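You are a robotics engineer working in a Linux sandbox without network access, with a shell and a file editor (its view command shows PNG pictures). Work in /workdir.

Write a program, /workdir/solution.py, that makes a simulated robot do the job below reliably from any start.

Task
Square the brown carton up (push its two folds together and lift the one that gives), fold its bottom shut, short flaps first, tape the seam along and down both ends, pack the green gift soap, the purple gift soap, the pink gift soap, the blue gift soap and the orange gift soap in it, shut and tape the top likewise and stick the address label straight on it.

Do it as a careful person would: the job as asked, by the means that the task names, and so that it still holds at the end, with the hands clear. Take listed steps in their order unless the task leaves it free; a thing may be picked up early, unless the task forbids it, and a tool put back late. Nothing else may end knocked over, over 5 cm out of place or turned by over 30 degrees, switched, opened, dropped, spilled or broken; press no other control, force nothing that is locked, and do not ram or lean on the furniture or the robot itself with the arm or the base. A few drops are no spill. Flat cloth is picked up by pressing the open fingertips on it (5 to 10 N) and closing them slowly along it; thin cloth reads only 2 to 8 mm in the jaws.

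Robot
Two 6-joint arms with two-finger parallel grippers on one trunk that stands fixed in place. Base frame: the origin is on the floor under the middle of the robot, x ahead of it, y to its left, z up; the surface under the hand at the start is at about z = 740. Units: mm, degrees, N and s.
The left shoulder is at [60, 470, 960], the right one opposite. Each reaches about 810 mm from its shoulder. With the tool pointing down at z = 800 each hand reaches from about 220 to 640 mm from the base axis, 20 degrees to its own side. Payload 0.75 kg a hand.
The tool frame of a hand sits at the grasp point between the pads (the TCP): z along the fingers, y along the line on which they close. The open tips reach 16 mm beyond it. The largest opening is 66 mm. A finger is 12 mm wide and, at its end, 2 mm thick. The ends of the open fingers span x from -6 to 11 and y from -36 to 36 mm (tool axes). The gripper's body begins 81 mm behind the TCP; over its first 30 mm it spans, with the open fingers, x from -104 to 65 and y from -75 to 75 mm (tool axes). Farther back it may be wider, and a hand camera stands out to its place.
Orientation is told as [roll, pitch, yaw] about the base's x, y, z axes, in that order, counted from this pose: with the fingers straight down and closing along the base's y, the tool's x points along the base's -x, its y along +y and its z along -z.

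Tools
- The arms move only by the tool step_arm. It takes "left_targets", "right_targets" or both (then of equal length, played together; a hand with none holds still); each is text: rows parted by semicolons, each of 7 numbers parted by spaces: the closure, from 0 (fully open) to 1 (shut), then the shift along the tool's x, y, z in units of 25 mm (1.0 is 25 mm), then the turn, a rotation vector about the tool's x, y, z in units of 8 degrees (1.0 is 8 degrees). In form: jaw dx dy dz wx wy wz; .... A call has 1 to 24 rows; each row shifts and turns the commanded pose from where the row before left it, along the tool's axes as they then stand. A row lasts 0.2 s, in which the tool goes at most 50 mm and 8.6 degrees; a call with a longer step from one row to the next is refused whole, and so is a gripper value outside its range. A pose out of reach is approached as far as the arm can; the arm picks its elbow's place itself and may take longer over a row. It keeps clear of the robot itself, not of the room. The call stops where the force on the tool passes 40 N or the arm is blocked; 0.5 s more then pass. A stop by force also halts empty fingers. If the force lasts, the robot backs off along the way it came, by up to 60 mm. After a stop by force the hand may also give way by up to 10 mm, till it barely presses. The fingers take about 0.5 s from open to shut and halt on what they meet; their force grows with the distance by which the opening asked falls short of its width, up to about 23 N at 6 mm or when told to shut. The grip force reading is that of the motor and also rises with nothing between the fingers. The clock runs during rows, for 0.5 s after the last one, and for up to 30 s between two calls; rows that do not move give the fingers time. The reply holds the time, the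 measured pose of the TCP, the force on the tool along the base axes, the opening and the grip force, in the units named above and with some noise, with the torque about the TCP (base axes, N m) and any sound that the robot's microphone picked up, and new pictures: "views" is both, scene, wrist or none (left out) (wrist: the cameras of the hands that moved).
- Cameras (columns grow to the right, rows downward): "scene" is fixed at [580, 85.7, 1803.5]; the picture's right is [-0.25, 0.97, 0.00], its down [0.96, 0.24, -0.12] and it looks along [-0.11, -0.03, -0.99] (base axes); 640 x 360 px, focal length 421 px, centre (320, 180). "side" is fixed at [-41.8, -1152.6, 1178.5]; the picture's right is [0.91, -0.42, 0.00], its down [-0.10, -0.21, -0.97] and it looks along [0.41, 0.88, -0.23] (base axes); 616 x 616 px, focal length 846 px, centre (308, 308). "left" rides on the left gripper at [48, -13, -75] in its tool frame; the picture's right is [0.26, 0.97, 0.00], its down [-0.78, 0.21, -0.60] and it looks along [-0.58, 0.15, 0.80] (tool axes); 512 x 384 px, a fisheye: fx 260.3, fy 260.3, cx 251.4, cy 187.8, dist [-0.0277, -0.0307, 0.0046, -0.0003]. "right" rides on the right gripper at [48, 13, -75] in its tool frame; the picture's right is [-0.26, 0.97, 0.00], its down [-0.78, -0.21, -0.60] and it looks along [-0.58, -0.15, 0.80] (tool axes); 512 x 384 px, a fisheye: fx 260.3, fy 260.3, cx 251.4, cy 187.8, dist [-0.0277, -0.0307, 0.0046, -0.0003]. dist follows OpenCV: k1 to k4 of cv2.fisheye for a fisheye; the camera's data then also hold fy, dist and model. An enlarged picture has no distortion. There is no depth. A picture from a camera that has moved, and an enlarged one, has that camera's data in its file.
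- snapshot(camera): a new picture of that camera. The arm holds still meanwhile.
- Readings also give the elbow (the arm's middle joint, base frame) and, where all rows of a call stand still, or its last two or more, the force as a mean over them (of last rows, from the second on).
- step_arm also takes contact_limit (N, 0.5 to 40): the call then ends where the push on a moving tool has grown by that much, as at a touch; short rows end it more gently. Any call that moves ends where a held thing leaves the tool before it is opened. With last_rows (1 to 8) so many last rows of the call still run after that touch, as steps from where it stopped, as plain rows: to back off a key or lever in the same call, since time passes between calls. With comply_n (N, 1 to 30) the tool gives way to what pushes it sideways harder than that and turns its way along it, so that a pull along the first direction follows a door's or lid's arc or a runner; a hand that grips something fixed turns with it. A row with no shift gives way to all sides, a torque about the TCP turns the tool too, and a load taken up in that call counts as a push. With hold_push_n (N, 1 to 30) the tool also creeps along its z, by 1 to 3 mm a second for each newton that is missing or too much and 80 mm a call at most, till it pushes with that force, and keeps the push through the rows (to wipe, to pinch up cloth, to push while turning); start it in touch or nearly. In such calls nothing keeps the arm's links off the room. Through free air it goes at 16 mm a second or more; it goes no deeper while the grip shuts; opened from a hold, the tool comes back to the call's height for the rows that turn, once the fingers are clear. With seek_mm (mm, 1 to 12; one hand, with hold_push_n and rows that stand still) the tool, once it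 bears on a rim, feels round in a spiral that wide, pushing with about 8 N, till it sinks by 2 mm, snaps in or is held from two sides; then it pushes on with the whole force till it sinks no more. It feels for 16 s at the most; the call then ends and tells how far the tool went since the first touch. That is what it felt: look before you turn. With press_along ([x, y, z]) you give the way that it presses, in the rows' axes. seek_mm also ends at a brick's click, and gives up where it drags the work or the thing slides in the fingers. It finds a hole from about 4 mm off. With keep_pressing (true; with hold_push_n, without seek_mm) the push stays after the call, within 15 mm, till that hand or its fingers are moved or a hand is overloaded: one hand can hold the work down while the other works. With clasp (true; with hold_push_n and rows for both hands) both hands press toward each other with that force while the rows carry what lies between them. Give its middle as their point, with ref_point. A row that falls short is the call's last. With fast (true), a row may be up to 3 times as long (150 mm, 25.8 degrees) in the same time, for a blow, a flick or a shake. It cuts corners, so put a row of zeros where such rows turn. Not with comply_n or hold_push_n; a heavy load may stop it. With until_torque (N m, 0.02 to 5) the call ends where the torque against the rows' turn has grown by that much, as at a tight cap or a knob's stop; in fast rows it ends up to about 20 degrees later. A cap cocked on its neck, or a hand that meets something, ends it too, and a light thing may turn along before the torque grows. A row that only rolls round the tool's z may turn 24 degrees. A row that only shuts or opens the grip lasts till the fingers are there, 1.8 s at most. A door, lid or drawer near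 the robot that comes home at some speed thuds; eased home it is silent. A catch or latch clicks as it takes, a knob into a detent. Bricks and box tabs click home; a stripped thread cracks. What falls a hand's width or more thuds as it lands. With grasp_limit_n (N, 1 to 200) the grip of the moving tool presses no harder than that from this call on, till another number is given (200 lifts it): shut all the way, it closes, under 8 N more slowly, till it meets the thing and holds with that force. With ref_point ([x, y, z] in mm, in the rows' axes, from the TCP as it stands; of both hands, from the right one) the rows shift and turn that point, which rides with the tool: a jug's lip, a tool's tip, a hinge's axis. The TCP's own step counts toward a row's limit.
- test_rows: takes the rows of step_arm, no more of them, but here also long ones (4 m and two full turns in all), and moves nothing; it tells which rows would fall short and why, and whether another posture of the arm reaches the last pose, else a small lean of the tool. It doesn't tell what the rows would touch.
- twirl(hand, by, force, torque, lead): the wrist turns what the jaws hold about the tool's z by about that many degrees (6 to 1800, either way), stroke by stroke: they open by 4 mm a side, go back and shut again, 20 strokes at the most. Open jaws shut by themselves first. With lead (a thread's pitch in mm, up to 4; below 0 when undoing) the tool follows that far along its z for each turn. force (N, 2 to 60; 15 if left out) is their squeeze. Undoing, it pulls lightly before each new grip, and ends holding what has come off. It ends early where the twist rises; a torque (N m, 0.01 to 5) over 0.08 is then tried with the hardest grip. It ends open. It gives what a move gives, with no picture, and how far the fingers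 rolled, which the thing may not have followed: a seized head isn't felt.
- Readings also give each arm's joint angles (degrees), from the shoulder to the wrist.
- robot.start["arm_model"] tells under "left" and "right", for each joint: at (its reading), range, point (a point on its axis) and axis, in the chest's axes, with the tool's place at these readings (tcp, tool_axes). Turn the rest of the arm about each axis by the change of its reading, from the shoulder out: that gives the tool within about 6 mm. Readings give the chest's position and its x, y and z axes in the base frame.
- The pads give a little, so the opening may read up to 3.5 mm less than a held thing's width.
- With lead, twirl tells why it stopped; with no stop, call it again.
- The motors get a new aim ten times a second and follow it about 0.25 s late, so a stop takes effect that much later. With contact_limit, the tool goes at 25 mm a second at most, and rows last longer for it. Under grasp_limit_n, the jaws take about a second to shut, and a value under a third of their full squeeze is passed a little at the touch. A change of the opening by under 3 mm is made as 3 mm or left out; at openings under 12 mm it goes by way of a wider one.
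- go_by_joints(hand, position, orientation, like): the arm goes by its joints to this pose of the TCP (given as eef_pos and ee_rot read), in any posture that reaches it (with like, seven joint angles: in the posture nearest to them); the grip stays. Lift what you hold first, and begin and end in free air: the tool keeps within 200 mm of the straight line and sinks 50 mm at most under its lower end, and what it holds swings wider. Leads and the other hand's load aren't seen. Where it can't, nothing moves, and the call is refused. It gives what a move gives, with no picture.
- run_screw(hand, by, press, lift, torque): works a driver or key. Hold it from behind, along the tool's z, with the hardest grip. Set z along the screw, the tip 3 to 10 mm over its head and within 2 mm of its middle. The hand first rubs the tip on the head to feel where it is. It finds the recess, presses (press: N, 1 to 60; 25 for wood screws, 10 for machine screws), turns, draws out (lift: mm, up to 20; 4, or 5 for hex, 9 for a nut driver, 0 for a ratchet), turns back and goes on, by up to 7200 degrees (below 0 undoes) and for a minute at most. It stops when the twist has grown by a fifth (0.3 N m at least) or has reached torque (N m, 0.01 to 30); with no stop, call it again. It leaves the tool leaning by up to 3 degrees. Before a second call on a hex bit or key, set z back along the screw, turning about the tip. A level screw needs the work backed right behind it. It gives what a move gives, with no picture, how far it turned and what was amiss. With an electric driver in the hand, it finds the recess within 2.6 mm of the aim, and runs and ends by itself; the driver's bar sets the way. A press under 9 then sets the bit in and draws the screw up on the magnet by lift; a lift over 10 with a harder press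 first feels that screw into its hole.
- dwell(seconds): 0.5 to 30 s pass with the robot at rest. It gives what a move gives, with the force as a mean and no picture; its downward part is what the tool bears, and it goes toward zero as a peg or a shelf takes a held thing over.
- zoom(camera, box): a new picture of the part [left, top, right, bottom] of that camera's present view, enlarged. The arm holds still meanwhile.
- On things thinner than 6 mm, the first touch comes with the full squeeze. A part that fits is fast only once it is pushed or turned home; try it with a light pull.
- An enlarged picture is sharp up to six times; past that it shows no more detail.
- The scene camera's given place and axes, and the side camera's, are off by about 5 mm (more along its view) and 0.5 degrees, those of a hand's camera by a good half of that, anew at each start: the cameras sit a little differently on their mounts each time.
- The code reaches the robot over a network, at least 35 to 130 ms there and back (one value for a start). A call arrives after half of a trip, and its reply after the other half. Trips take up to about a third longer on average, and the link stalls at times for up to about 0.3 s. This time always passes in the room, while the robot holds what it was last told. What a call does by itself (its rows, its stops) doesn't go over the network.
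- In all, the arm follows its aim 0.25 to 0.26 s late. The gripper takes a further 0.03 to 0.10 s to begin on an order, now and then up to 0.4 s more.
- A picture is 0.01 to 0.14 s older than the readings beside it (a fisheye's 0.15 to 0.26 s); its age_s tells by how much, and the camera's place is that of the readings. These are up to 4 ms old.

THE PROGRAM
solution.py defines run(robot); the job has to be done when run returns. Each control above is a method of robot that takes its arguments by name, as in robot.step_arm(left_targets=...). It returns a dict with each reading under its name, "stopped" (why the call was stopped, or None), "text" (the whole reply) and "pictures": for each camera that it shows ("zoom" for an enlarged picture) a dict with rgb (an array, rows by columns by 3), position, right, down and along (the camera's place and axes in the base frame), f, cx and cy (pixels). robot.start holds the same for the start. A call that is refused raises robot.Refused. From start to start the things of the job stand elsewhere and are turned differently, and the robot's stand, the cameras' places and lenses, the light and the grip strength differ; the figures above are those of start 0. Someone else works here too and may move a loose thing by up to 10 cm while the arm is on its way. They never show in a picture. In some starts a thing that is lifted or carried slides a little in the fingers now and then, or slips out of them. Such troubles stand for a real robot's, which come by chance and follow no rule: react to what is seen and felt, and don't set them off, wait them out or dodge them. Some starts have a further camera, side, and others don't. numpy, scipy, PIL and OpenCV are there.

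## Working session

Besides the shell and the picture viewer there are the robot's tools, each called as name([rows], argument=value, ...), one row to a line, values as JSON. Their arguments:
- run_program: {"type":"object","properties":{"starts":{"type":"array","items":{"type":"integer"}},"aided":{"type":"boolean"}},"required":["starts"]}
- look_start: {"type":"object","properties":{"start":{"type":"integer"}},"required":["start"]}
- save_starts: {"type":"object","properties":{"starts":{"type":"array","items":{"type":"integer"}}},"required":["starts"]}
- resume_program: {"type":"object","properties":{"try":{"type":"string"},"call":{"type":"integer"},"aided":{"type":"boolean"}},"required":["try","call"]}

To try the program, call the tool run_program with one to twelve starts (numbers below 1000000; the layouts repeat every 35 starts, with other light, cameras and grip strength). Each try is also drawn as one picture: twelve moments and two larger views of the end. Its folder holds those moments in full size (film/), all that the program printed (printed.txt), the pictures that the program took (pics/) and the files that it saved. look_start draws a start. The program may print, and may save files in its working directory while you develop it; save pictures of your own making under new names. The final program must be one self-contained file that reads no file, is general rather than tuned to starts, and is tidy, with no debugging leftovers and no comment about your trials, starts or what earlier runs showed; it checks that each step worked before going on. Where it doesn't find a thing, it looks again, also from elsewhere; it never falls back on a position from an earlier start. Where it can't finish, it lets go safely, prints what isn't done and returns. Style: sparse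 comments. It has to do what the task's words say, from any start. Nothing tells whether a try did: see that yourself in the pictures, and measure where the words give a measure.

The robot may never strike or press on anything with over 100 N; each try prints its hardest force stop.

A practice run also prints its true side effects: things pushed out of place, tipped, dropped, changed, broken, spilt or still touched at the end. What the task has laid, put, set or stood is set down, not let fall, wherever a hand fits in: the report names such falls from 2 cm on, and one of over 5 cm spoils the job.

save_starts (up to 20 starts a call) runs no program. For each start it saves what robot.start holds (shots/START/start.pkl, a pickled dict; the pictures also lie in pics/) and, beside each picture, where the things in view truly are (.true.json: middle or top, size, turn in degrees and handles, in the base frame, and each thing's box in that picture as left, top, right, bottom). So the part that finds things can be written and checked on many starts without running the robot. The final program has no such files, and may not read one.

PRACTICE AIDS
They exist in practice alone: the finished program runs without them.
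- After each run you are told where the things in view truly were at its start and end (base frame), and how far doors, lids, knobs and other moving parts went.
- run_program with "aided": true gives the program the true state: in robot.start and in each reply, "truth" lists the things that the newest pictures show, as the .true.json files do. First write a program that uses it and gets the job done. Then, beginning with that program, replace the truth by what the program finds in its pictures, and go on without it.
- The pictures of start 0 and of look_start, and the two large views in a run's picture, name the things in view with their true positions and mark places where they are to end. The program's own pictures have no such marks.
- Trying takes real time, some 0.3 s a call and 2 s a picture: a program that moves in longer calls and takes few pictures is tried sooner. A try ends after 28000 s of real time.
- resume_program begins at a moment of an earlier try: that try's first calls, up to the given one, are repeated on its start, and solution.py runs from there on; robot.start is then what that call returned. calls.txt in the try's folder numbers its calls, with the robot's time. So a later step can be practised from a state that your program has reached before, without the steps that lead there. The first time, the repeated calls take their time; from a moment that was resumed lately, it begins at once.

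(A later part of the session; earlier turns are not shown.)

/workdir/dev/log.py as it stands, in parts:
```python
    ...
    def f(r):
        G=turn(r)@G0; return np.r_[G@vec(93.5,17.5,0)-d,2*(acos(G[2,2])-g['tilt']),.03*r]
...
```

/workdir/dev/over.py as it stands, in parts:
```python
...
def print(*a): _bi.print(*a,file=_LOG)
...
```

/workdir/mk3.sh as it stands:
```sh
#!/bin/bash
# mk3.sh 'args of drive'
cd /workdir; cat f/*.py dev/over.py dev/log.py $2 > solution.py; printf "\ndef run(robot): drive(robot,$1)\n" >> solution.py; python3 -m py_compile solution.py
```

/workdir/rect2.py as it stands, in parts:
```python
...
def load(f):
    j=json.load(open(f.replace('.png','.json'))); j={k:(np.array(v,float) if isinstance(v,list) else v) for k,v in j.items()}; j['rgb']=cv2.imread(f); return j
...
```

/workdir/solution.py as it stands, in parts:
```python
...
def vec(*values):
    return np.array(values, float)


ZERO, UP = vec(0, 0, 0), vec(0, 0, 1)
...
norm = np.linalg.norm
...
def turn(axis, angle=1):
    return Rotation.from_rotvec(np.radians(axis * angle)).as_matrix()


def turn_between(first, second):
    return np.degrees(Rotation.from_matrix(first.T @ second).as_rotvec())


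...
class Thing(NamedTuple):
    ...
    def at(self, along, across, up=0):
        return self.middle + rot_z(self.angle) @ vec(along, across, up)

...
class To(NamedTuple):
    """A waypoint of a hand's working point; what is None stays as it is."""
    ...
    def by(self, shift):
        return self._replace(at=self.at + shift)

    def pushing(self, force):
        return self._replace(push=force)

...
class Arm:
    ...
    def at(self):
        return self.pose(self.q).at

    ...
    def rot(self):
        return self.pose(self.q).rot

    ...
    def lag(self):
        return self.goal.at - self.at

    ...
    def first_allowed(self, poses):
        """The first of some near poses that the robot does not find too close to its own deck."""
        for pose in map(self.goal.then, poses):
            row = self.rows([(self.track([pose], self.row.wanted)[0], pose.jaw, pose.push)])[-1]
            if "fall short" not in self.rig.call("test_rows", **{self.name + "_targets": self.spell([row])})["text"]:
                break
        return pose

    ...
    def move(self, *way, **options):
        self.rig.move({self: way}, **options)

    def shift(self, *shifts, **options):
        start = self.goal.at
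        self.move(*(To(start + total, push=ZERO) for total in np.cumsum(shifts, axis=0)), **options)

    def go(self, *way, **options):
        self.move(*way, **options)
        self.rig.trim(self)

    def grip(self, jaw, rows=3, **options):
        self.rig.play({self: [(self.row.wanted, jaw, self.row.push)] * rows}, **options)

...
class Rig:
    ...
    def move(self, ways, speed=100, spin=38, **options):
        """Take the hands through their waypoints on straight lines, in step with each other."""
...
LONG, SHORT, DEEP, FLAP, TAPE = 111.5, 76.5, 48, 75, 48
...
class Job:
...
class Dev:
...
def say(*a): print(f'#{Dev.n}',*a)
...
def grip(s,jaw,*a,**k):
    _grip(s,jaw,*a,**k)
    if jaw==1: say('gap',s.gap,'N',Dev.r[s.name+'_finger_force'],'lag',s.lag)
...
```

```bash
cd /workdir; for s in 220 211 208 219 215 212; do echo == $s; sed -n '/end pin/,$p' runs/165_start$s/log.txt | grep -v "NOTE\|felt" | cut -c1-150 | head -30; done
```

```text
== 220
#96 end pin lz745
#97 look lying [476 -29  -1   2   0   0   0   0] moved [ 3 -1  0] true-est [-3.8 -2.6 -1.1] w2 b[0 0 -0 0] t[? ? 0 ?]
#127 FORCE r 30 [-14. -19.  19.] [42. 29. 97. 64. 36. -0.] ['square', 'lift_fold_', 'lift_fold']
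#130 lift dip43 14/4.8 14/4.0/-1,1 15/4.0/-1,-0 15/4.0/-1,1 15/4.0/-3,1 14/4.0/-2,1 15/4.0/-2,1 14/4.0/-4,-0 15/4.0/-4,0 15/4.0/-3,-2 16/4.1/-0,-11
#135 un [ -17. -114.    9.] lag [-5. -3.  2.] [4.3, -16.2, -9.9] dip 42 w96 b[2 0 4 -0] t[? ? ? 0]
#139 un [ -15. -111.   14.] lag [ -7. -14.  -1.] [9.5, -21.7, -10.5] dip 41 w96 b[2 0 2 -0] t[? ? ? 0]
#142 un [ -14. -112.   14.] lag [ -8. -19.  -1.] [12.3, -20.5, -11.4] dip 41 w96 b[2 0 3 -0] t[? ? ? 0]
#144 FORCE l 27 [ 13. -21. -12.] [ 75.  61.  60. -55.  65.  19.] ['unpin', 'unpin', 'm']
#145 un [ -13. -115.   16.] lag [-10. -22.  -1.] [13.2, -20.6, -12.2] dip 40 w97 b[2 0 4 -0] t[? ? ? 0]
#147 FORCE l 29 [ 13. -20. -16.] [ 75.  60.  61. -54.  65.  18.] ['unpin', 'unpin', 'm']
#147 un [ -12. -117.   22.] lag [-11. -20.   4.] [12.9, -20.0, -15.8] dip 41 w97 b[1 0 8 -0] t[? ? ? 0]
#149 FORCE l 30 [ 12. -21. -17.] [ 75.  59.  61. -54.  66.  17.] ['unpin', 'unpin', 'm']
#149 un [ -11. -119.   28.] lag [-12. -18.   9.] [12.3, -21.3, -17.3] dip 41 w97 b[1 0 12 -0] t[? ? ? 0]
#151 FORCE l 39 [ 14. -29. -22.] [ 75.  59.  62. -54.  66.  17.] ['unpin', 'unpin', 'm']
#151 un [ -10. -120.   32.] lag [-12. -16.  17.] [14.2, -29.0, -22.3] dip 41 w97 b[1 0 13 -0] t[? ? ? 0]
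#153 STOP stopped in row 2 (left hand): the force on the tool passed its limit at 40 N (th
#153 FORCE l 9 [-2.  9. -0.] [ 76.  59.  62. -53.  67.  16.] ['unpin', 'unpin', 'm']
#156 STOP stopped in row 6 (left hand): the force on the tool passed its limit at 40 N (th
#156 FORCE l 1 [-0. -0. -1.] [ 76.  58.  62. -53.  68.  16.] ['unpin', 'unpin', 'm']
#159 STOP stopped in row 4 (left hand): the force on the tool passed its limit at 40 N (th
#159 FORCE l 2 [ 1.  1. -1.] [ 76.  58.  62. -53.  67.  16.] ['unpin', 'unpin', 'm']
#159 TROUBLE stopped in row 4 (left hand): the force on the tool passed its limit at 40 N (the readings are from after the stop); the commanded pose i
#161 w95 b[1 0 10 -0] t[-0 ? ? 0]
#163 STOP stopped in row 7 (left hand): the force on the tool passed its limit at 40 N (th
#163 FORCE l 9 [ 2. -9. -2.] [ 78.  54.  63. -50.  72.  13.] ['let_go', 'shift']
Trying again: stopped in row 4 (left hand): the force on the tool passed its limit at 40 N (the readings are from after the stop); the commanded pose 
#169 look lying [466 -12   4  88  12  20  -1  19] moved [-10  17   5] true-est [-23.1   0.7  -0. ] w88 b[1 0 1 -1] t[? ? ? 0]
#169 == 2 stand it bottom up t262 real250
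#176 gap 2.3 N 33.2 lag [ 0.4  1.  -3.9]
#184 look on its [ 379 -101   49   84   -2   -1   -1    2] moved [-6  4  0] true-est [-4.2 -2.2 -1. ] -8 w82 b[1 0 1 -0] t[? ? ? 0]
== 211
#102 end pin lz745
#103 look lying [461 -11   0   2   0   0   0   0] moved [ 4 -1  0] true-est [  3.6 -10.5  -1.1] w2 b[-0 0 -0 0] t[? ? 0 ?]
#136 FORCE r 29 [-11. -21.  17.] [46. 29. 97. 58. 33.  1.] ['square', 'lift_fold_', 'lift_fold']
#139 lift dip44 18/5.1 20/5.0/1,2 20/5.0/-0,2 19/5.0/-2,1 19/5.0/-4,0 20/5.0/-4,0 20/5.0/-5,-0 19/5.0/-7,-2 18/5.0/-4,-1 19/5.0/-6,-3 19/4.8/-1,-11
#145 un [ -18. -117.   10.] lag [-4. -1.  2.] [3.6, -13.8, -9.2] dip 42 w94 b[2 0 0 -1] t[-0 ? ? 0]
#149 un [ -21. -127.   13.] lag [-1.  1. -0.] [5.3, -20.2, -10.2] dip 41 w94 b[2 0 0 -1] t[-0 ? ? 0]
#152 un [ -21. -133.   15.] lag [-1. -0. -1.] [4.3, -19.2, -9.6] dip 41 w94 b[2 0 0 -1] t[-0 ? ? 0]
#155 un [ -21. -137.   17.] lag [-1. -1. -1.] [3.6, -19.6, -9.3] dip 41 w94 b[2 0 0 -1] t[-0 ? ? 0]
#157 un [ -21. -138.   25.] lag [-1. -0.  1.] [2.9, -14.5, -8.7] dip 41 w94 b[2 0 0 -1] t[-0 ? ? 0]
#159 un [ -22. -137.   38.] lag [-0. -1.  0.] [3.5, -17.0, -8.5] dip 41 w94 b[2 0 0 -1] t[-0 ? ? 0]
#162 un [ -22. -138.   50.] lag [ 0. -0.  0.] [3.6, -19.9, -8.8] dip 42 w94 b[2 0 0 -1] t[-0 ? ? 0]
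#164 un [ -22. -138.   61.] lag [-0. -0.  1.] [2.9, -15.7, -8.6] dip 42 w94 b[2 0 0 -1] t[-0 ? ? 0]
#167 un [ -21. -139.   75.] lag [-1.  0.  1.] [3.4, -13.6, -7.7] dip 41 w94 b[2 0 0 -1] t[-0 ? ? 0]
#169 un [ -21. -140.   92.] lag [-1. -1.  0.] [2.5, -16.7, -6.1] dip 42 w94 b[2 0 0 -1] t[-0 ? ? 0]
#171 un [ -22. -148.  127.] lag [-0.  0. -0.] [0.4, -0.2, -6.8] dip 42 w94 b[2 0 0 -1] t[-0 ? ? 0]
#175 look lying [462  -5   1  91   0   0   0   0] moved [1 6 1] true-est [  3.8 -12.4   0. ] w93 b[2 0 0 -1] t[-0 ? ? 0]
#175 == 2 stand it bottom up t259 real225
#184 gap 2.4 N 33.1 lag [ 0.5 -0.5 -2.8]
#194 look on its [ 365 -107   50   91   -3    1   -1    1] moved [-1 -2 -1] true-est [ 3.1 -8.9 -1. ] -0 w90 b[1 0 0 -0] t[? ? ? 0]
#194 DONE t301 real257
== 208
#138 end pin lz742
#139 look lying [476 184  -1   2   0   0   0   0] moved [1 0 0] true-est [ 4.6 -2.6 -1.1] w? b[? -1 -0 0] t[? 0 0 0]
#174 lift dip41 15/2.1 17/2.1/-1,1 17/2.1/-1,1 16/2.1/-2,-0 16/2.0/-3,-0 16/2.0/-2,0 16/2.0/-3,-1 17/2.0/-7,-7 17/2.0/-6,-5 17/2.0/-5,-6 17/2.3/-4,-14
#179 un [ -21. -114.    7.] lag [-2. -0.  1.] [2.4, -3.9, -8.3] dip 41 w? b[? -1 1 -0] t[? 0 1 0]
#182 un [ -23. -123.    9.] lag [-0.  1.  1.] [3.7, -6.9, -9.3] dip 41 w? b[? -1 1 -0] t[? 0 1 0]
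#184 un [ -23. -129.   10.] lag [-1. -0.  1.] [3.0, -5.9, -9.9] dip 41 w? b[? -1 1 -0] t[? 0 1 0]
#187 un [ -23. -135.   12.] lag [-0.  0.  1.] [3.6, -6.0, -8.8] dip 41 w94 b[2 -1 1 -0] t[-0 0 1 0]
#189 un [ -23. -135.   22.] lag [-0.  1.  1.] [2.8, -6.3, -8.7] dip 41 w94 b[2 -1 1 -0] t[-0 0 1 0]
#191 un [ -24. -135.   34.] lag [0. 0. 0.] [2.5, -5.8, -8.2] dip 41 w94 b[2 -1 1 -0] t[-0 ? ? 0]
#194 un [ -24. -134.   46.] lag [0. 0. 1.] [3.9, -5.5, -9.0] dip 41 w94 b[2 -1 1 -0] t[-0 ? ? 0]
#196 un [ -23. -134.   57.] lag [-0.  0.  1.] [2.5, -7.1, -8.3] dip 41 w94 b[2 -1 1 -0] t[-0 ? ? 0]
#199 un [ -23. -136.   71.] lag [-1.  1.  2.] [2.8, -5.3, -8.4] dip 41 w94 b[2 -1 1 -0] t[-0 ? ? 0]
#201 un [ -23. -138.   88.] lag [-1.  0.  0.] [2.6, -7.7, -8.5] dip 41 w94 b[2 -1 1 -0] t[-0 ? ? 0]
#203 un [ -23. -145.  123.] lag [-0.  0.  0.] [2.3, -2.1, -6.8] dip 41 w95 b[2 -1 1 -0] t[-0 ? ? 0]
#207 look lying [477 186   0  92   0   0   0   0] moved [1 2 0] true-est [ 4.2 -3.4  0.1] w93 b[2 -1 1 -0] t[-0 ? ? 0]
#207 == 2 stand it bottom up t343 real285
#213 gap 2.6 N 26.3 lag [-0.6  1.8  0.3]
#221 look on its [400  32  56  89  -1   0   0   1] moved [-4  5  0] true-est [ 3.2 -5.3 -1. ] -1 w90 b[2 -1 1 -1] t[? 0 ? 0]
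#221 DONE t378 real312
== 219
#114 end pin lz743
#115 look lying [475  64   0   2   0   0   0   0] moved [2 0 0] true-est [-10.4   1.2  -1.1] w? b[? 0 -0 0] t[? 0 0 0]
#151 lift dip42 13/3.5 15/2.6/-1,-0 15/2.6/-2,-0 16/2.6/-2,0 15/2.6/-3,-0 15/2.6/-4,-1 15/2.6/-3,-1 15/2.6/-4,-2 15/2.6/-8,-7 14/2.6/-12,-12 14/2.6/-1
#156 un [ -18. -117.    6.] lag [-4.  1.  3.] [2.3, -12.1, -11.9] dip 41 w? b[? 1 3 -1] t[? 0 0 0]
#160 un [ -15. -114.   12.] lag [ -7. -10.  -2.] [8.4, -13.1, -10.3] dip 41 w? b[1 1 2 -1] t[-0 0 0 0]
#163 un [ -13. -116.   13.] lag [ -9. -15.  -1.] [10.0, -12.8, -11.6] dip 41 w? b[1 1 3 -1] t[-0 ? ? 0]
#166 un [ -12. -119.   14.] lag [-10. -17.  -1.] [11.2, -12.0, -12.0] dip 41 w? b[1 1 5 -1] t[-0 ? ? 0]
#168 un [ -10. -121.   21.] lag [-12. -15.   3.] [11.4, -12.6, -15.1] dip 41 w? b[1 1 7 -1] t[-0 ? ? 0]
#170 un [  -9. -122.   29.] lag [-13. -14.   7.] [10.0, -10.6, -16.1] dip 41 w? b[1 1 9 -1] t[-0 ? ? 0]
#172 un [  -8. -124.   38.] lag [-14. -12.  10.] [10.0, -12.4, -19.1] dip 41 w? b[1 0 12 -1] t[-0 ? ? 0]
#175 un [  -6. -127.   46.] lag [-16.  -9.  13.] [8.0, -3.7, -19.4] dip 41 w? b[1 -0 12 -1] t[0 ? ? 0]
#178 un [ -20. -141.   72.] lag [-2.  4.  2.] [0.5, -2.4, -7.3] dip 41 w74 b[1 -1 1 -1] t[0 ? ? 0]
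#180 un [ -21. -140.   90.] lag [-1.  1. -1.] [2.4, -9.6, -7.2] dip 41 w74 b[1 -1 1 -1] t[0 ? ? 0]
#182 un [ -22. -146.  125.] lag [-0.  0. -1.] [1.0, -0.3, -7.9] dip 41 w74 b[1 -1 1 -1] t[0 ? ? 0]
#186 look lying [462  75   0  76   0   0   0   0] moved [-13  11   0] true-est [-10.4   4.5  -1.1] w73 b[1 -1 1 -1] t[0 ? ? 0]
#186 == 2 stand it bottom up t282 real249
#193 gap 2.3 N 33.3 lag [-0.2  0.2 -0.7]
#201 look on its [426 -77  46  80  -3  -1  -2   2] moved [ 6  0 -1] true-est [-9.9  1.4 -1. ] -10 w79 b[1 -1 1 -1] t[? ? ? 0]
#201 DONE t320 real277
== 215
#99 end pin lz747
#100 look lying [477  77  -2   2   0   0   0   0] moved [ 5 -1 -1] true-est [ 6.   2.3 -1.1] w? b[? 0 -0 0] t[? 0 0 0]
#135 lift dip42 15/7.0 16/6.9/0,1 16/6.9/1,2 16/6.9/-1,-1 16/6.9/-1,-0 16/6.9/-3,-1 15/6.9/-4,-2 16/6.9/-4,-4 17/6.9/-3,-4 17/6.9/-4,-5 17/6.8/-2,-11
#141 un [ -19. -114.   12.] lag [-5. -2.  2.] [2.0, -3.1, -7.9] dip 41 w94 b[2 0 0 -1] t[-0 0 1 0]
#145 un [ -24. -122.   15.] lag [ 1. -2. -1.] [5.0, -10.1, -8.6] dip 40 w94 b[2 0 0 -1] t[-0 ? ? 0]
#148 un [ -24. -129.   16.] lag [ 0. -2. -1.] [4.0, -9.0, -9.3] dip 40 w94 b[2 0 0 -1] t[-0 ? ? 0]
#151 un [ -23. -134.   19.] lag [-1. -2. -1.] [3.5, -10.0, -8.7] dip 40 w94 b[2 0 0 -1] t[-0 ? ? 0]
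#153 un [ -23. -135.   29.] lag [-0. -2. -1.] [3.1, -8.9, -8.5] dip 41 w94 b[2 0 0 -1] t[-0 ? ? 0]
#156 un [ -23. -135.   42.] lag [-0. -2. -2.] [3.5, -9.6, -8.3] dip 40 w94 b[2 0 0 -1] t[-0 ? ? 0]
#158 un [ -23. -135.   53.] lag [-1. -2. -2.] [2.6, -11.0, -7.8] dip 40 w94 b[2 0 0 -1] t[-0 ? ? 0]
#160 un [ -24. -134.   65.] lag [-0. -2. -1.] [3.7, -9.7, -7.8] dip 40 w94 b[2 0 0 -1] t[-0 ? ? 0]
#163 un [ -23. -135.   78.] lag [-1. -2. -1.] [3.9, -9.1, -6.9] dip 40 w94 b[2 0 0 -1] t[-0 ? ? 0]
#165 un [ -22. -137.   95.] lag [-2. -2. -1.] [3.8, -10.5, -7.7] dip 40 w94 b[2 0 0 -1] t[-0 ? ? 0]
#167 un [ -24. -146.  130.] lag [-0. -1. -1.] [0.7, -0.2, -7.2] dip 41 w94 b[2 0 0 -1] t[-0 ? ? 0]
#171 look lying [478  79  -2  93   0   0   0   0] moved [0 1 0] true-est [5.3 1.9 0.2] w92 b[2 0 0 -1] t[-0 ? ? 0]
#171 == 2 stand it bottom up t255 real218
#180 gap 2.5 N 29.9 lag [ 0.2  2.4 -5.3]
#190 look on its [401 -67  50  89  -1   0  -1   1] moved [-5  2  1] true-est [ 7.1 -0.5 -1. ] -1 w89 b[2 0 0 0] t[? ? ? 0]
#190 DONE t295 real250
== 212
#99 end pin lz745
#100 look lying [471  64  -1   2   0   0   0   0] moved [ 2 -1  0] true-est [ 3.3  2.7 -1.1] w? b[0 0 -0 0] t[? 0 0 ?]
#132 FORCE r 27 [-11. -21.  13.] [52. 39. 78. 48. 31. 21.] ['square', 'lift_fold_', 'lift_fold']
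#135 lift dip42 14/4.9 16/5.0/0,1 16/5.0/-0,0 15/5.0/-1,-0 15/5.0/-2,1 15/5.0/-3,0 15/5.0/-2,1 15/5.0/-5,-1 15/5.0/-5,-2 15/5.0/-5,-3 16/5.0/-1,-11
#141 un [ -23. -115.   11.] lag [-0. -1.  0.] [3.0, -9.1, -9.5] dip 41 w94 b[2 0 0 -1] t[? 0 1 0]
#145 un [ -27. -125.   13.] lag [ 4.  1. -1.] [5.3, -11.4, -10.2] dip 40 w94 b[2 0 0 -1] t[? ? ? 0]
#148 un [ -26. -131.   14.] lag [ 3. -0. -0.] [3.4, -11.5, -9.8] dip 40 w94 b[2 0 0 -1] t[? ? ? 0]
#151 un [ -25. -136.   16.] lag [ 2.  0. -1.] [4.0, -11.9, -10.1] dip 40 w94 b[2 0 0 -1] t[? ? ? 0]
#153 un [ -25. -136.   25.] lag [ 2.  0. -0.] [3.8, -12.9, -9.8] dip 40 w94 b[2 0 0 -1] t[? ? ? 0]
#155 un [ -25. -136.   38.] lag [ 2.  0. -1.] [3.0, -13.1, -10.8] dip 40 w94 b[2 0 0 -1] t[? ? ? 0]
#158 un [ -25. -136.   50.] lag [ 2.  0. -1.] [3.7, -12.0, -8.9] dip 40 w94 b[2 0 0 -1] t[? ? ? 0]
#160 un [ -26. -136.   62.] lag [ 3.  0. -0.] [3.5, -12.3, -8.3] dip 40 w94 b[2 0 0 -1] t[? ? ? 0]
#163 un [ -25. -137.   74.] lag [2. 1. 1.] [4.4, -10.9, -7.5] dip 40 w94 b[2 0 0 -1] t[? ? ? 0]
#165 un [ -25. -138.   91.] lag [ 2. -0.  1.] [3.3, -13.8, -7.6] dip 40 w94 b[2 0 0 -1] t[? ? ? 0]
#167 un [ -24. -144.  126.] lag [ 1. -2. -0.] [1.0, -0.8, -7.7] dip 41 w94 b[2 0 0 -1] t[? ? ? 0]
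#171 look lying [472  65  -1  93   0   0   0   0] moved [1 1 0] true-est [1.8 2.6 0.2] w92 b[2 0 0 -1] t[? ? ? 0]
#171 == 2 stand it bottom up t271 real238
#179 gap 2.4 N 31.1 lag [-0.5  1.1 -3.8]
#189 look on its [381 -85  50  90  -1   1  -2   1] moved [-4 -2  0] true-est [ 3.9  1.1 -1. ] 1 w90 b[1 0 0 -0] t[? ? ? 0]
#189 DONE t314 real271
```

```bash
cd /workdir; for f in $(ls -d runs/1[0-9][0-9]_*/log.txt); do grep -H " lift dip" $f; done | sed 's#runs/##; s#/log.txt:\#[0-9]* lift##' | python3 -c "
import sys
for l in sys.stdin:
    w=l.split(); v=[x.split('/') for x in w[2:]]
    z=[float(x[1]) for x in v]; f=[x[0] for x in v]
    print(w[0],w[1],'F',f[0],max(map(int,f)),'dz',' '.join('%.1f'%(a-z[0]) for a in z[1:2]+z[4:5]+z[-2:]),len(z))
" | tail -90
```

```text
130_start99 dip50 F 14 18 dz 0.0 1.0 -0.2 -0.2 11
130_start99 dip48 F 13 24 dz -0.3 1.4 1.4 4.6 6
132_start100 dip42 F 18 20 dz 0.0 0.0 0.2 0.0 11
132_start102 dip46 F 14 16 dz 0.0 0.0 0.0 -0.2 11
132_start134 dip49 F 15 25 dz -0.3 1.3 1.3 6.5 6
132_start134 dip49 F 15 25 dz -0.3 1.5 1.5 6.5 6
132_start134 dip48 F 15 24 dz 0.0 1.8 1.8 7.0 6
132_start134 dip48 F 17 25 dz -0.2 1.9 1.9 7.1 6
132_start138 dip42 F 11 15 dz 0.1 0.1 0.1 0.1 11
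132_start77 dip42 F 15 17 dz 0.0 0.0 0.1 0.2 11
132_start78 dip42 F 14 17 dz 0.2 0.1 0.1 -0.2 11
132_start86 dip45 F 13 16 dz 0.1 0.1 0.1 0.1 11
132_start87 dip42 F 12 17 dz -0.2 -0.2 -0.2 -0.1 11
132_start89 dip42 F 16 17 dz 0.0 -0.1 -0.1 -0.1 11
132_start94 dip43 F 14 17 dz 0.0 0.0 0.0 0.1 11
132_start96 dip41 F 21 21 dz -0.3 -0.3 -0.3 -0.2 11
132_start98 dip43 F 13 16 dz 0.0 0.0 -0.1 -0.2 11
133_start104 dip45 F 20 21 dz -0.1 0.0 0.0 0.2 11
133_start109 dip42 F 14 17 dz 0.0 0.1 0.0 -0.2 11
133_start112 dip42 F 12 14 dz -0.3 -0.3 -0.2 -0.2 11
133_start116 dip42 F 16 18 dz 0.0 0.0 0.0 -0.1 11
133_start119 dip42 F 14 18 dz 0.3 0.3 0.3 0.0 11
133_start122 dip42 F 14 16 dz 0.0 -0.4 -0.4 -0.4 11
133_start124 dip41 F 15 19 dz 0.0 0.0 -0.1 0.0 11
133_start126 dip42 F 15 19 dz -0.1 -0.1 -0.1 0.0 11
133_start128 dip42 F 14 17 dz 0.1 0.1 0.1 0.1 11
133_start133 dip43 F 15 18 dz -0.7 -0.7 -0.7 -0.4 11
133_start137 dip44 F 20 21 dz 0.0 0.0 0.1 0.1 11
133_start169 dip45 F 17 19 dz 0.0 0.0 0.0 -0.1 11
134_start105 dip42 F 14 17 dz -0.1 -0.1 -0.1 0.1 11
134_start106 dip43 F 15 16 dz 0.0 0.0 0.0 0.0 11
134_start107 dip42 F 15 18 dz -0.3 -0.2 -0.3 -0.4 11
134_start108 dip42 F 17 19 dz 0.1 0.1 0.2 0.3 11
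134_start110 dip42 F 14 17 dz -0.1 -0.1 -0.1 -0.3 11
134_start111 dip43 F 14 17 dz -0.1 -0.1 0.0 -0.2 11
134_start114 dip42 F 11 14 dz -0.3 -0.3 -0.3 -0.3 11
134_start115 dip44 F 5 7 dz 0.1 0.1 0.1 -0.1 11
134_start117 dip43 F 16 17 dz -0.1 -0.1 0.0 -0.2 11
134_start118 dip43 F 17 20 dz -0.5 -0.5 -0.7 -0.2 11
134_start120 dip43 F 15 18 dz -0.6 -0.6 -0.7 -0.2 11
134_start130 dip42 F 16 18 dz -0.2 -0.2 -0.2 -0.1 11
136_start131 dip42 F 13 16 dz 0.0 0.0 -0.3 -0.3 11
136_start135 dip41 F 17 17 dz 0.0 0.0 0.0 -0.1 11
142_start127 dip42 F 14 16 dz 0.0 -0.1 0.0 -0.1 11
142_start131 dip42 F 13 15 dz 0.0 0.0 0.0 0.1 11
142_start141 dip43 F 17 18 dz -0.2 -0.2 -0.2 0.1 11
142_start142 dip42 F 16 18 dz -0.7 -0.7 -0.8 -0.6 11
142_start147 dip42 F 15 18 dz -0.9 -0.9 -0.5 0.0 11
142_start152 dip43 F 15 17 dz 0.0 0.0 0.0 -0.3 11
142_start159 dip41 F 17 19 dz -0.2 -0.6 -0.7 -0.3 11
142_start168 dip44 F 5 6 dz -0.1 -0.1 -0.1 -3.1 11
142_start170 dip42 F 15 19 dz -0.6 -0.6 -0.6 -0.1 11
142_start172 dip42 F 16 18 dz -0.1 -0.1 0.0 -0.1 11
142_start173 dip41 F 15 16 dz -0.1 -0.1 -0.1 -0.2 11
142_start204 dip44 F 18 20 dz -0.1 -0.1 -0.1 -0.2 11
143_start127 dip42 F 14 17 dz -0.1 -0.1 -0.1 -0.1 11
143_start140 dip42 F 16 18 dz 0.0 0.0 0.0 0.1 11
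143_start143 dip42 F 13 17 dz 0.0 0.1 0.1 0.0 11
143_start144 dip42 F 15 17 dz 0.0 0.0 0.0 -0.1 11
143_start146 dip42 F 15 17 dz -0.4 -0.4 -0.4 -0.6 11
143_start149 dip42 F 18 19 dz -0.8 -0.8 -0.8 -0.5 11
143_start150 dip43 F 16 18 dz -0.1 -0.1 -0.1 0.3 11
143_start151 dip42 F 16 19 dz -0.1 0.0 -0.1 0.0 11
143_start157 dip42 F 13 16 dz 0.0 0.0 0.0 -0.3 11
143_start158 dip42 F 17 20 dz 0.0 0.0 0.0 -0.2 11
143_start162 dip42 F 15 17 dz 0.0 0.0 -0.1 0.0 11
143_start174 dip43 F 19 20 dz -0.1 -0.1 -0.1 -0.1 11
152_start184 dip42 F 16 17 dz -0.3 -0.4 -0.4 -0.6 11
152_start187 dip43 F 16 17 dz -0.4 -0.4 -0.4 -0.5 11
152_start188 dip43 F 19 19 dz 0.0 0.0 0.0 0.0 11
152_start189 dip42 F 13 16 dz 0.0 0.0 -0.2 -0.2 11
152_start190 dip42 F 19 19 dz -0.1 -0.1 -0.1 -0.1 11
152_start191 dip43 F 17 17 dz 0.0 0.0 0.0 -0.1 11
152_start192 dip42 F 13 17 dz -0.1 0.0 -0.1 0.1 11
152_start193 dip43 F 19 20 dz 0.0 0.0 0.0 -0.1 11
152_start194 dip41 F 13 16 dz 0.2 0.3 0.2 0.3 11
152_start196 dip42 F 16 19 dz -0.2 -0.2 -0.5 -0.2 11
152_start216 dip43 F 13 17 dz -0.5 -0.5 -0.5 -0.6 11
164_start198 dip42 F 14 17 dz -0.1 -0.1 -0.1 -0.4 11
164_start208 dip41 F 14 16 dz -0.1 -0.1 -0.1 0.0 11
164_start211 dip43 F 4 6 dz 0.0 0.0 0.0 -0.1 11
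164_start212 dip42 F 13 16 dz 0.0 0.0 -0.1 -0.2 11
164_start219 dip42 F 14 15 dz -0.1 -0.1 -0.1 -0.1 11
164_start220 dip43 F 14 19 dz -0.6 -0.6 -0.6 -0.6 11
165_start208 dip41 F 15 17 dz 0.0 -0.1 -0.1 0.2 11
165_start211 dip44 F 18 20 dz -0.1 -0.1 -0.1 -0.3 11
165_start212 dip42 F 14 16 dz 0.1 0.1 0.1 0.1 11
165_start215 dip42 F 15 17 dz -0.1 -0.1 -0.1 -0.2 11
165_start219 dip42 F 13 16 dz -0.9 -0.9 -0.9 -0.9 11
165_start220 dip43 F 14 16 dz -0.8 -0.8 -0.8 -0.7 11
```

```bash
cd /workdir; grep -n "force = 2 \* flat\|flat.n - [0-9]* \* UP" -r bak src f 2>/dev/null | cut -c1-170 | head; for s in 208 212 215; do echo == $s; cat runs/162_start$s/printed.txt | cut -c1-150; grep -n -i "stop" runs/162_start$s/calls.txt | cut -c1-100 | head -3; done; head -3 runs/162_start208/calls.txt | cut -c1-200
```

```text
bak/134/g_job.py:167:        force = 2 * flat.n - 13 * UP
bak/162/g_job.py:168:        force = 2 * flat.n - 13 * UP
bak/162/solution.py:1377:        force = 2 * flat.n - 13 * UP
bak/152/g_job.py:168:        force = 2 * flat.n - 13 * UP
bak/132/g_job.py:166:        force = 2 * flat.n - 13 * UP
bak/128/g_job.py:160:        force = 2 * flat.n - 13 * UP
bak/144/g_job.py:167:        force = 2 * flat.n - 13 * UP
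bak/126/g_job.py:158:        force = 2 * flat.n - 13 * UP
bak/130/g_job.py:163:        force, azimuths = 2 * flat.n - 13 * UP, flat.angle + vec(0, 10, 20, 30)
bak/142/g_job.py:167:        force = 2 * flat.n - 13 * UP
== 208
The carton is packed, taped and labelled.
== 212
Trying again: stopped in row 6 (left hand): the force on the tool passed its limit at 40 N (the readings are from after the stop); the commanded pose 
The carton is packed, taped and labelled.
== 215
The carton is packed, taped and labelled.
1 1.1 s go_by_joints
2 2.3 s go_by_joints
3 7.8 s step_arm
```

```bash
cd /workdir; for r in 133_start133 134_start118 134_start120 142_start142 142_start147 142_start159 142_start170 143_start146 143_start149 152_start184 152_start216 142_start168 134_start115; do echo "== $r"; grep -v NOTE runs/$r/log.txt | grep -B4 -A3 " lift dip" | grep "look\|STOP\|TROUBLE\|FORCE l" | cut -c1-130; done; grep -n -A14 "self.pin()" bak/153/g_job.py 2>/dev/null || grep -n -A12 "self.pin()" bak/153/solution.py; for s in 220 219 211 208 215 212; do grep "felt left" runs/165_start$s/log.txt | head -1 | awk '{print $(NF-2),$(NF-1),$NF}'; done; ls runs/165_start220/shot | tail -12
```

```text
== 133_start133
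#98 look lying [472 -33  -1   2   0   0   0   0] moved [2 0 0] true-est [ 2.1  0.8 -1.1] w? b[0 0 -0 0] t[? 0 0 ?]
#139 look lying [436 -21  -1  85   0   0   0   0] moved [-37  12   0] true-est [24.5 -5.1 28.6] w? b[2 0 -2 -1] t[? ? 1 0]
== 134_start118
#102 look lying [474  -9   0   2   0   0   0   0] moved [1 0 0] true-est [-2.6  4.4 -1.1] w2 b[0 0 -0 0] t[? ? 0 ?]
#141 look lying [475  -6   0  92   0   0   0   0] moved [1 3 0] true-est [-2.8  4.8  0.1] w93 b[2 1 -0 -1] t[-0 ? ? ?]
== 134_start120
#96 look lying [467  20   1   2   0   0   0   0] moved [ 2 -1  0] true-est [-1.2 -1.9 -1.1] w2 b[-0 0 -0 0] t[? ? 0 ?]
#133 look lying [470  22   2  93   0   0   0   0] moved [3 1 0] true-est [-2.8 -0.5  0.3] w93 b[2 0 -0 -1] t[? ? ? -1]
== 142_start142
#96 look lying [474  66  -1   2   0   0   0   0] moved [ 2 -1  0] true-est [ 2.2  1.2 -1.1] w? b[0 0 -0 0] t[? 0 0 ?]
#137 look lying [445  82   2  85   0   0   0   0] moved [-29  16   3] true-est [20.2 -6.  28.1] w? b[2 0 -2 -0] t[? ? 1 0]
== 142_start147
#95 look lying [474 149  -1   2   0   0   0   0] moved [ 3 -1  0] true-est [-3.2 -4.2 -1.1] w? b[-0 0 -0 0] t[? 0 0 ?]
#138 look lying [475 150  -1  87   0   0   0   0] moved [1 1 0] true-est [-3.1 -5.1  1. ] w? b[2 1 1 -1] t[? ? 0 0]
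== 142_start159
#91 look lying [476 171  -1   2   0   0   0   0] moved [ 4 -1  0] true-est [-10.3  -4.2  -1.1] w2 b[? 0 -0 0] t[? 0 0 ?]
#129 look lying [477 171   0  93   0   0   0   0] moved [1 0 0] true-est [-9.6 -3.   0.2] w93 b[? 0 -0 -0] t[-1 ? ? 0]
== 142_start170
#95 look lying [468  79  -1   2   0   0   0   0] moved [2 0 0] true-est [-4.4  3.2 -1.1] w? b[-0 0 -0 0] t[? 0 0 ?]
#134 look lying [469  86   0  91   0   0   0   0] moved [0 7 0] true-est [-5.7  0.9  0. ] w? b[2 0 -0 -1] t[? ? 1 0]
== 143_start146
#100 look lying [475  16   0   2   0   0   0   0] moved [ 2 -1  0] true-est [ 4.  -2.2 -1.1] w2 b[-0 0 -0 0] t[? ? 0 ?]
#142 look lying [444  13   2  90   0   0   0   0] moved [-31  -2   2] true-est [24.2 -1.9 27.5] w92 b[2 0 -2 4] t[? ? 1 ?]
== 143_start149
#114 look lying [474  65   0   2   0   0   0   0] moved [1 1 0] true-est [-10.    1.7  -1.1] w2 b[-0 0 -0 0] t[? ? 0 ?]
#152 look lying [396  63  -4  91   0   0   0   0] moved [-77  -1  -4] true-est [32.1  1.3 26.5] w92 b[2 0 1 -1] t[? ? 1 ?]
== 152_start184
#139 look lying [477  61  -1   2   0   0   0   0] moved [ 4 -1 -1] true-est [-10.5   2.6  -1.1] w? b[-0 0 -0 0] t[? 0 0 ?]
#180 look lying [431  76  -7  88   0   0   0   0] moved [-46  15  -6] true-est [13.4 -2.9 32. ] w? b[2 0 -2 -0] t[? ? 1 0]
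== 152_start216
#121 look lying [475  20  -1   2   0   0   0   0] moved [ 2 -1  0] true-est [ 4.9 -2.9 -1.1] w2 b[-0 0 -0 0] t[? ? 0 ?]
#163 look lying [433  13  -2  91   0   0   0   0] moved [-41  -8  -2] true-est [28.6  0.8 28. ] w92 b[2 0 -2 -0] t[? ? 1 ?]
== 142_start168
#91 look lying [471 -34  -1   2   0   0   0   0] moved [0 0 0] true-est [ 5.2 -0.3 -1.1] w? b[0 0 -0 0] t[? 0 0 ?]
#121 TROUBLE the carton is caught or has slipped from under the finger ['square:1311', 'lift_fold_:2115', 'lift_fold:1406'] l[353.
#130 look lying [477 -18  -1  77  -1  -1  13 -20] moved [ 6 16 -1] true-est [ 3.7 -0.2  0.1] w77 b[2 0 0 -1] t[? ? ? ?]
== 134_start115
#98 look lying [476 -32   0   2   0   0   0   0] moved [ 3 -1  0] true-est [-4.7 -2.5 -1.1] w2 b[0 0 -0 0] t[? ? 0 ?]
#137 look lying [480 -25   1  93   0   0   0   0] moved [4 7 2] true-est [-3.9 -2.3  0.3] w93 b[2 0 -0 -0] t[? ? ? 0]
123:        self.pin()
124-        flat = self.look()
125-        self.lift_fold(flat)
126-        self.unpin(flat)
127-        if self.look(Carton(LYING, flat.top, flat.angle, 88), flat, corner=20).corner < 72:
128-            raise Trouble("the carton is not square")
129-
130-    def squaring_place(self):
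131-        """As clear as may be of the card, the robot's deck, the tape board and the soaps."""
132-        def crowding(flat):
133-            along, across = ((soaps - flat.top) @ axis for axis in (flat.u, flat.n))
134-            beyond = card.ahead(flat.corners).max()
135-            gaps = (-.3 * (beyond + 3), -2 * (beyond - 9),
136-                    flat.at(-22, -121, 0)[0] - max(330, self.edge + 16),
137-                    flat.at(-271, -91, 0)[1] - self.right_bound - 24,
12.8/9 12.8/10 12.8/12
11.3/7 11.3/10 11.2/11
13.9/10 13.8/11 13.4/13
11.3/6 10.9/8 10.6/11
15.8/5 15.8/3 15.6/9
13.5/7 13.4/9 13.3/12
0044.pkl
0045.pkl
0046.pkl
0071.pkl
0097.pkl
0139.pkl
0142.pkl
0145.pkl
0160.pkl
0161.pkl
0169.pkl
0184.pkl
```

```bash
cd /workdir; python3 - <<'E'
import pickle,glob,cv2,numpy as np
ims=[]
for s,lo,hi in ((220,137,162),(219,158,177)):
    for f in sorted(glob.glob(f'runs/165_start{s}/shot/*.pkl')):
        n=int(f[-8:-4])
        if lo<=n<=hi:
            d=pickle.load(open(f,'rb')); im=cv2.imdecode(d['png'],1); im=cv2.resize(im,(480,480)); cv2.putText(im,f'{s} {n}',(5,25),0,.8,(0,0,255),2); ims.append(im)
            for t in d['truth'] or []:
                if t['name'] in('brown carton','brown carton front bottom flap'): print(s,n,t['name'],t.get('centre'),t.get('size'),t.get('tilt'),t.get('now'))
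while len(ims)%4: ims.append(ims[0]*0)
cv2.imwrite('v/a.png',np.vstack([np.hstack(ims[i:i+4]) for i in range(0,len(ims),4)]))
E
```

```text
220 139 brown carton [474.0, -25.0, 742.0] [220.0, 91.0, 4.0] 0 None
220 139 brown carton front bottom flap [390.0, -24.0, 743.0] None None 2.4
220 142 brown carton [472.0, -25.0, 742.0] [220.0, 91.0, 4.0] 0 None
220 142 brown carton front bottom flap [389.0, -23.0, 744.0] None None 3.0
220 145 brown carton [469.0, -24.0, 742.0] [220.0, 91.0, 4.0] 0 None
220 145 brown carton front bottom flap [386.0, -21.0, 745.0] None None 4.4
220 160 brown carton [459.0, -19.0, 747.0] [220.0, 91.0, 4.0] 6 None
220 160 brown carton front bottom flap [377.0, -16.0, 762.0] None None 10.1
220 161 brown carton [459.0, -19.0, 747.0] [220.0, 91.0, 4.0] 6 None
220 161 brown carton front bottom flap [377.0, -16.0, 762.0] None None 10.1
219 160 brown carton [461.0, 69.0, 742.0] [220.0, 91.0, 4.0] 0 None
219 160 brown carton front bottom flap [378.0, 70.0, 743.0] None None 2.3
219 163 brown carton [459.0, 71.0, 742.0] [220.0, 91.0, 4.0] 0 None
219 163 brown carton front bottom flap [375.0, 72.0, 744.0] None None 3.2
219 166 brown carton [456.0, 73.0, 742.0] [220.0, 91.0, 4.0] 0 None
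219 166 brown carton front bottom flap [372.0, 74.0, 745.0] None None 4.6
219 175 brown carton [443.0, 81.0, 750.0] [220.0, 91.0, 4.0] 7 None
219 175 brown carton front bottom flap [362.0, 81.0, 768.0] None None 11.9
```

View /workdir/v/a.png

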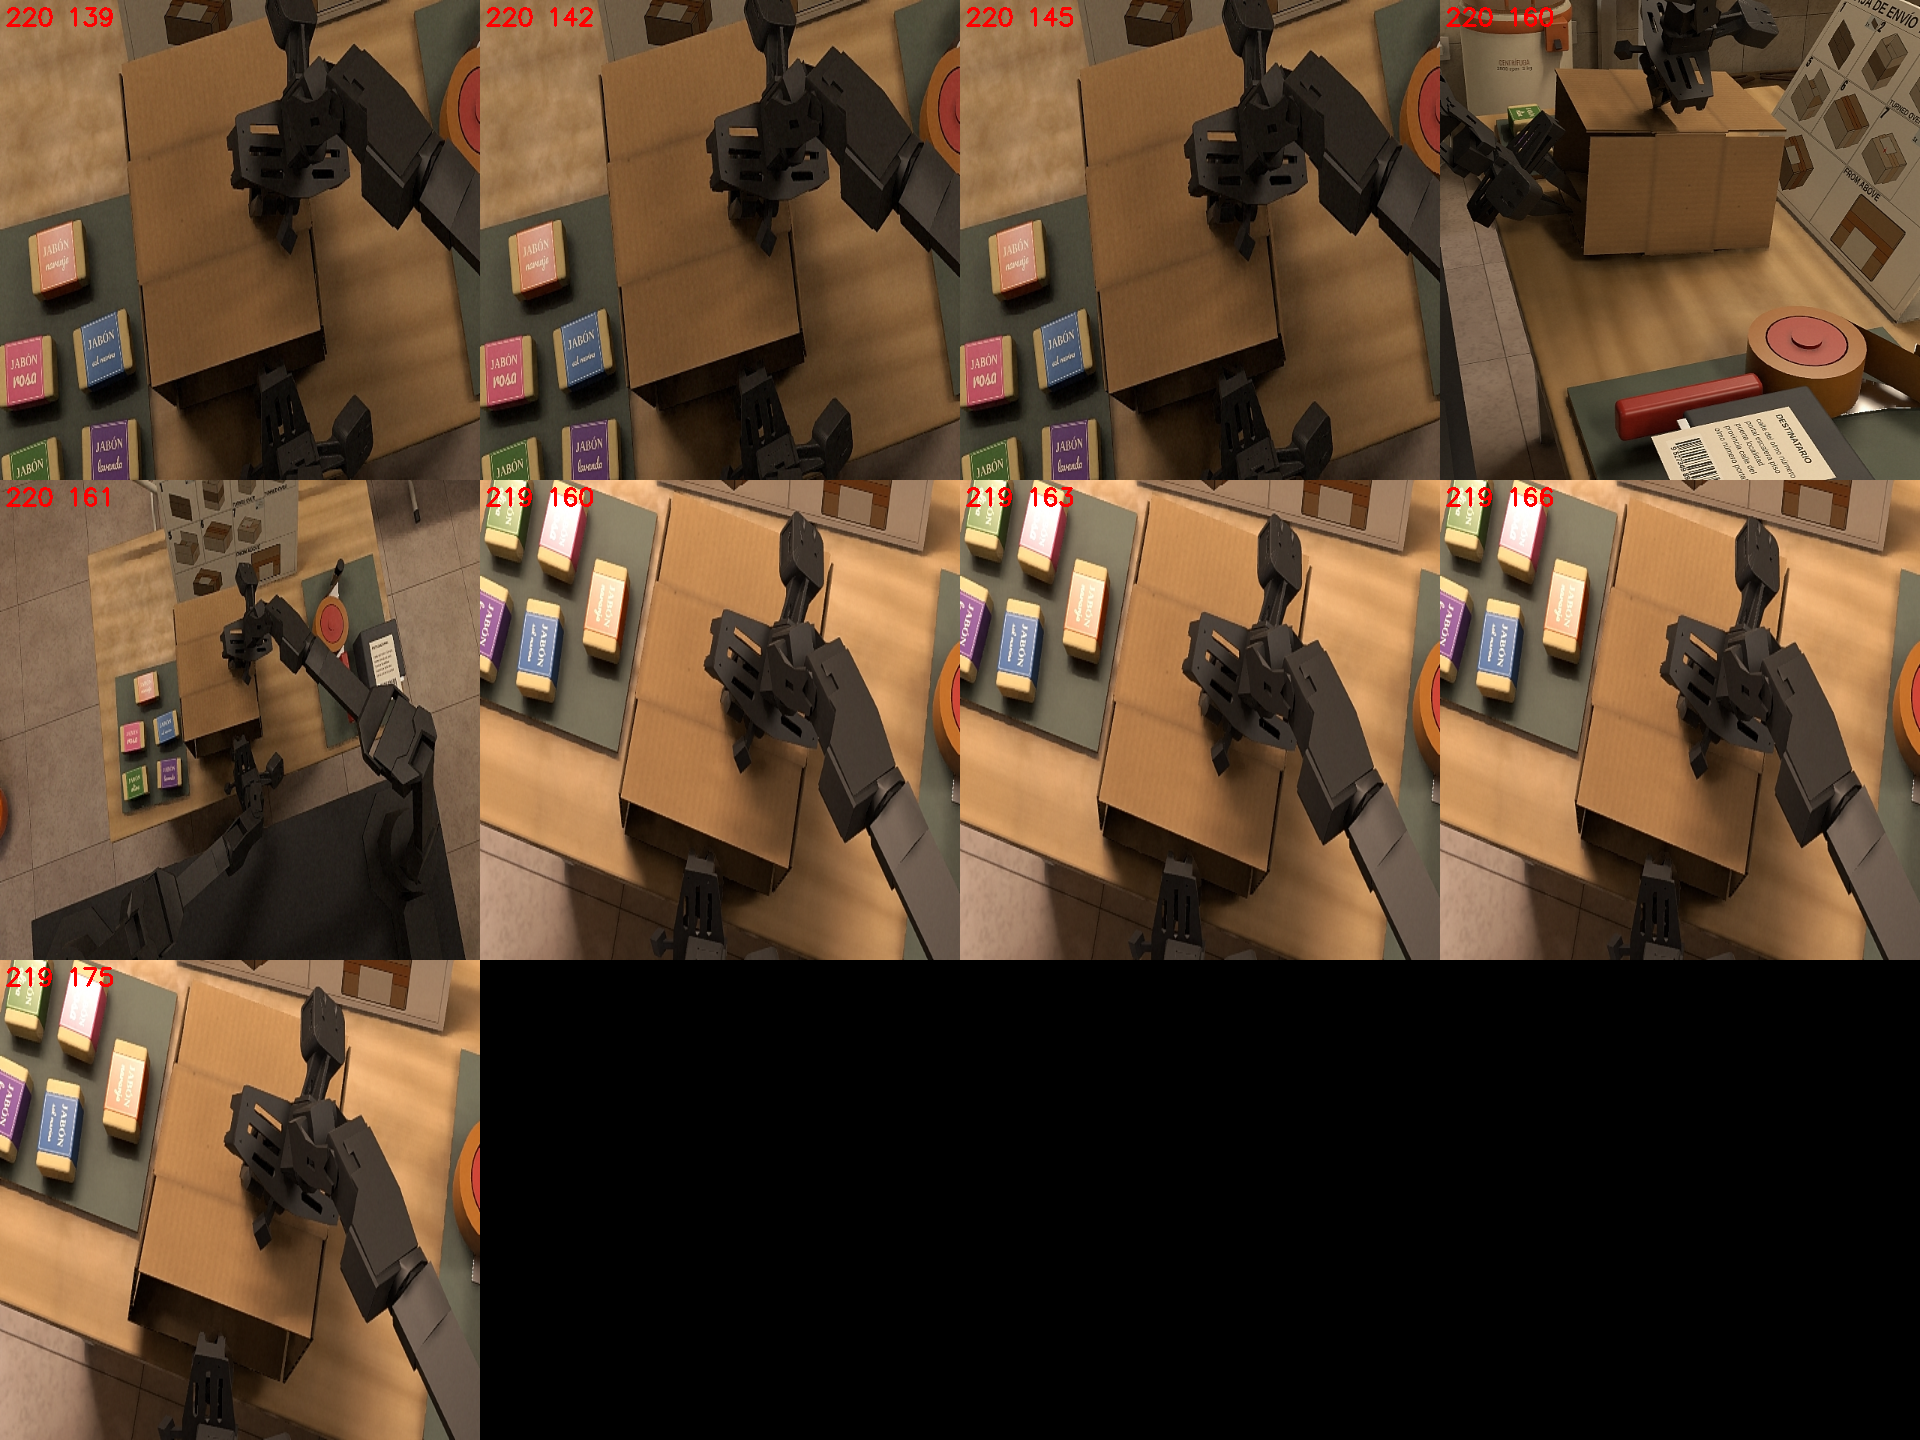

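```bash
cd /workdir; cat > dev/ov_un2.py <<'E'

Dev.pinforce={219:13,146:14,133:14,211:16,198:16}.get(Dev.start,8.5)
def unpin(self,flat):
    arm, other = self.left, self.right
    f=lambda v:vec(v@flat.u,v@flat.n,v[2]).round()
    def tell(w): say('un',w,f(arm.at-flat.top),'lag',f(arm.lag),np.round(arm.force))
    top, hold = To(flat.at(-22, -10, 2 * SHORT + 3), jaw=1), 2 * flat.u - 10 * UP
    other.go(top.by(UP * 30))
    other.move(top.pushing(hold), speed=30)
    arm.shift(UP * 6, speed=40)
    arm.grip(.78)
    start=arm.goal
    def away(back,up): return arm.first_allowed(To(start.at - flat.n * back + UP * up, turn(flat.u, steeper) @ start.rot) for steeper in range(0, 13, 3))
    out=away(14,2); arm.move(out,To(),speed=30); tell('out')
    for name,axis,angles in (('yaw',UP,(-14,8,-14,8,-14,8)),('roll',out.rot[:,2],(-18,18,-18,18)),('pitch',flat.u,(12,0,12))):
        for a in angles:
            if arm.lag@flat.n>-5: break
            try: arm.move(To(out.at,turn(axis,a)@out.rot),To(),spin=20); tell(f'{name} {a} {norm(turn_between(arm.rot,out.rot)):.0f}')
            except Trouble: tell('stop'); other.move(top.pushing(hold), To(), speed=30)
    arm.move(out,spin=20); tell('done')
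    for back, up in ((20, 4), (20, 20), (20, 36), (20, 50), (21, 64), (23, 80), (30, 115)):
        arm.move(away(back,up),To(),speed=30,spin=15)
        if norm(arm.lag)>5: tell('up')
    other.shift(UP * 50, speed=50)
    arm.busy = False
Job.unpin=unpin
E
./mk3.sh "last=1" dev/ov_un2.py; sed -i 's/force = 2 \* flat.n - 13 \* UP/force = 2 * flat.n - Dev.pinforce * UP/' solution.py; grep -c pinforce solution.py; python3 -m py_compile solution.py
```

```text
2
```

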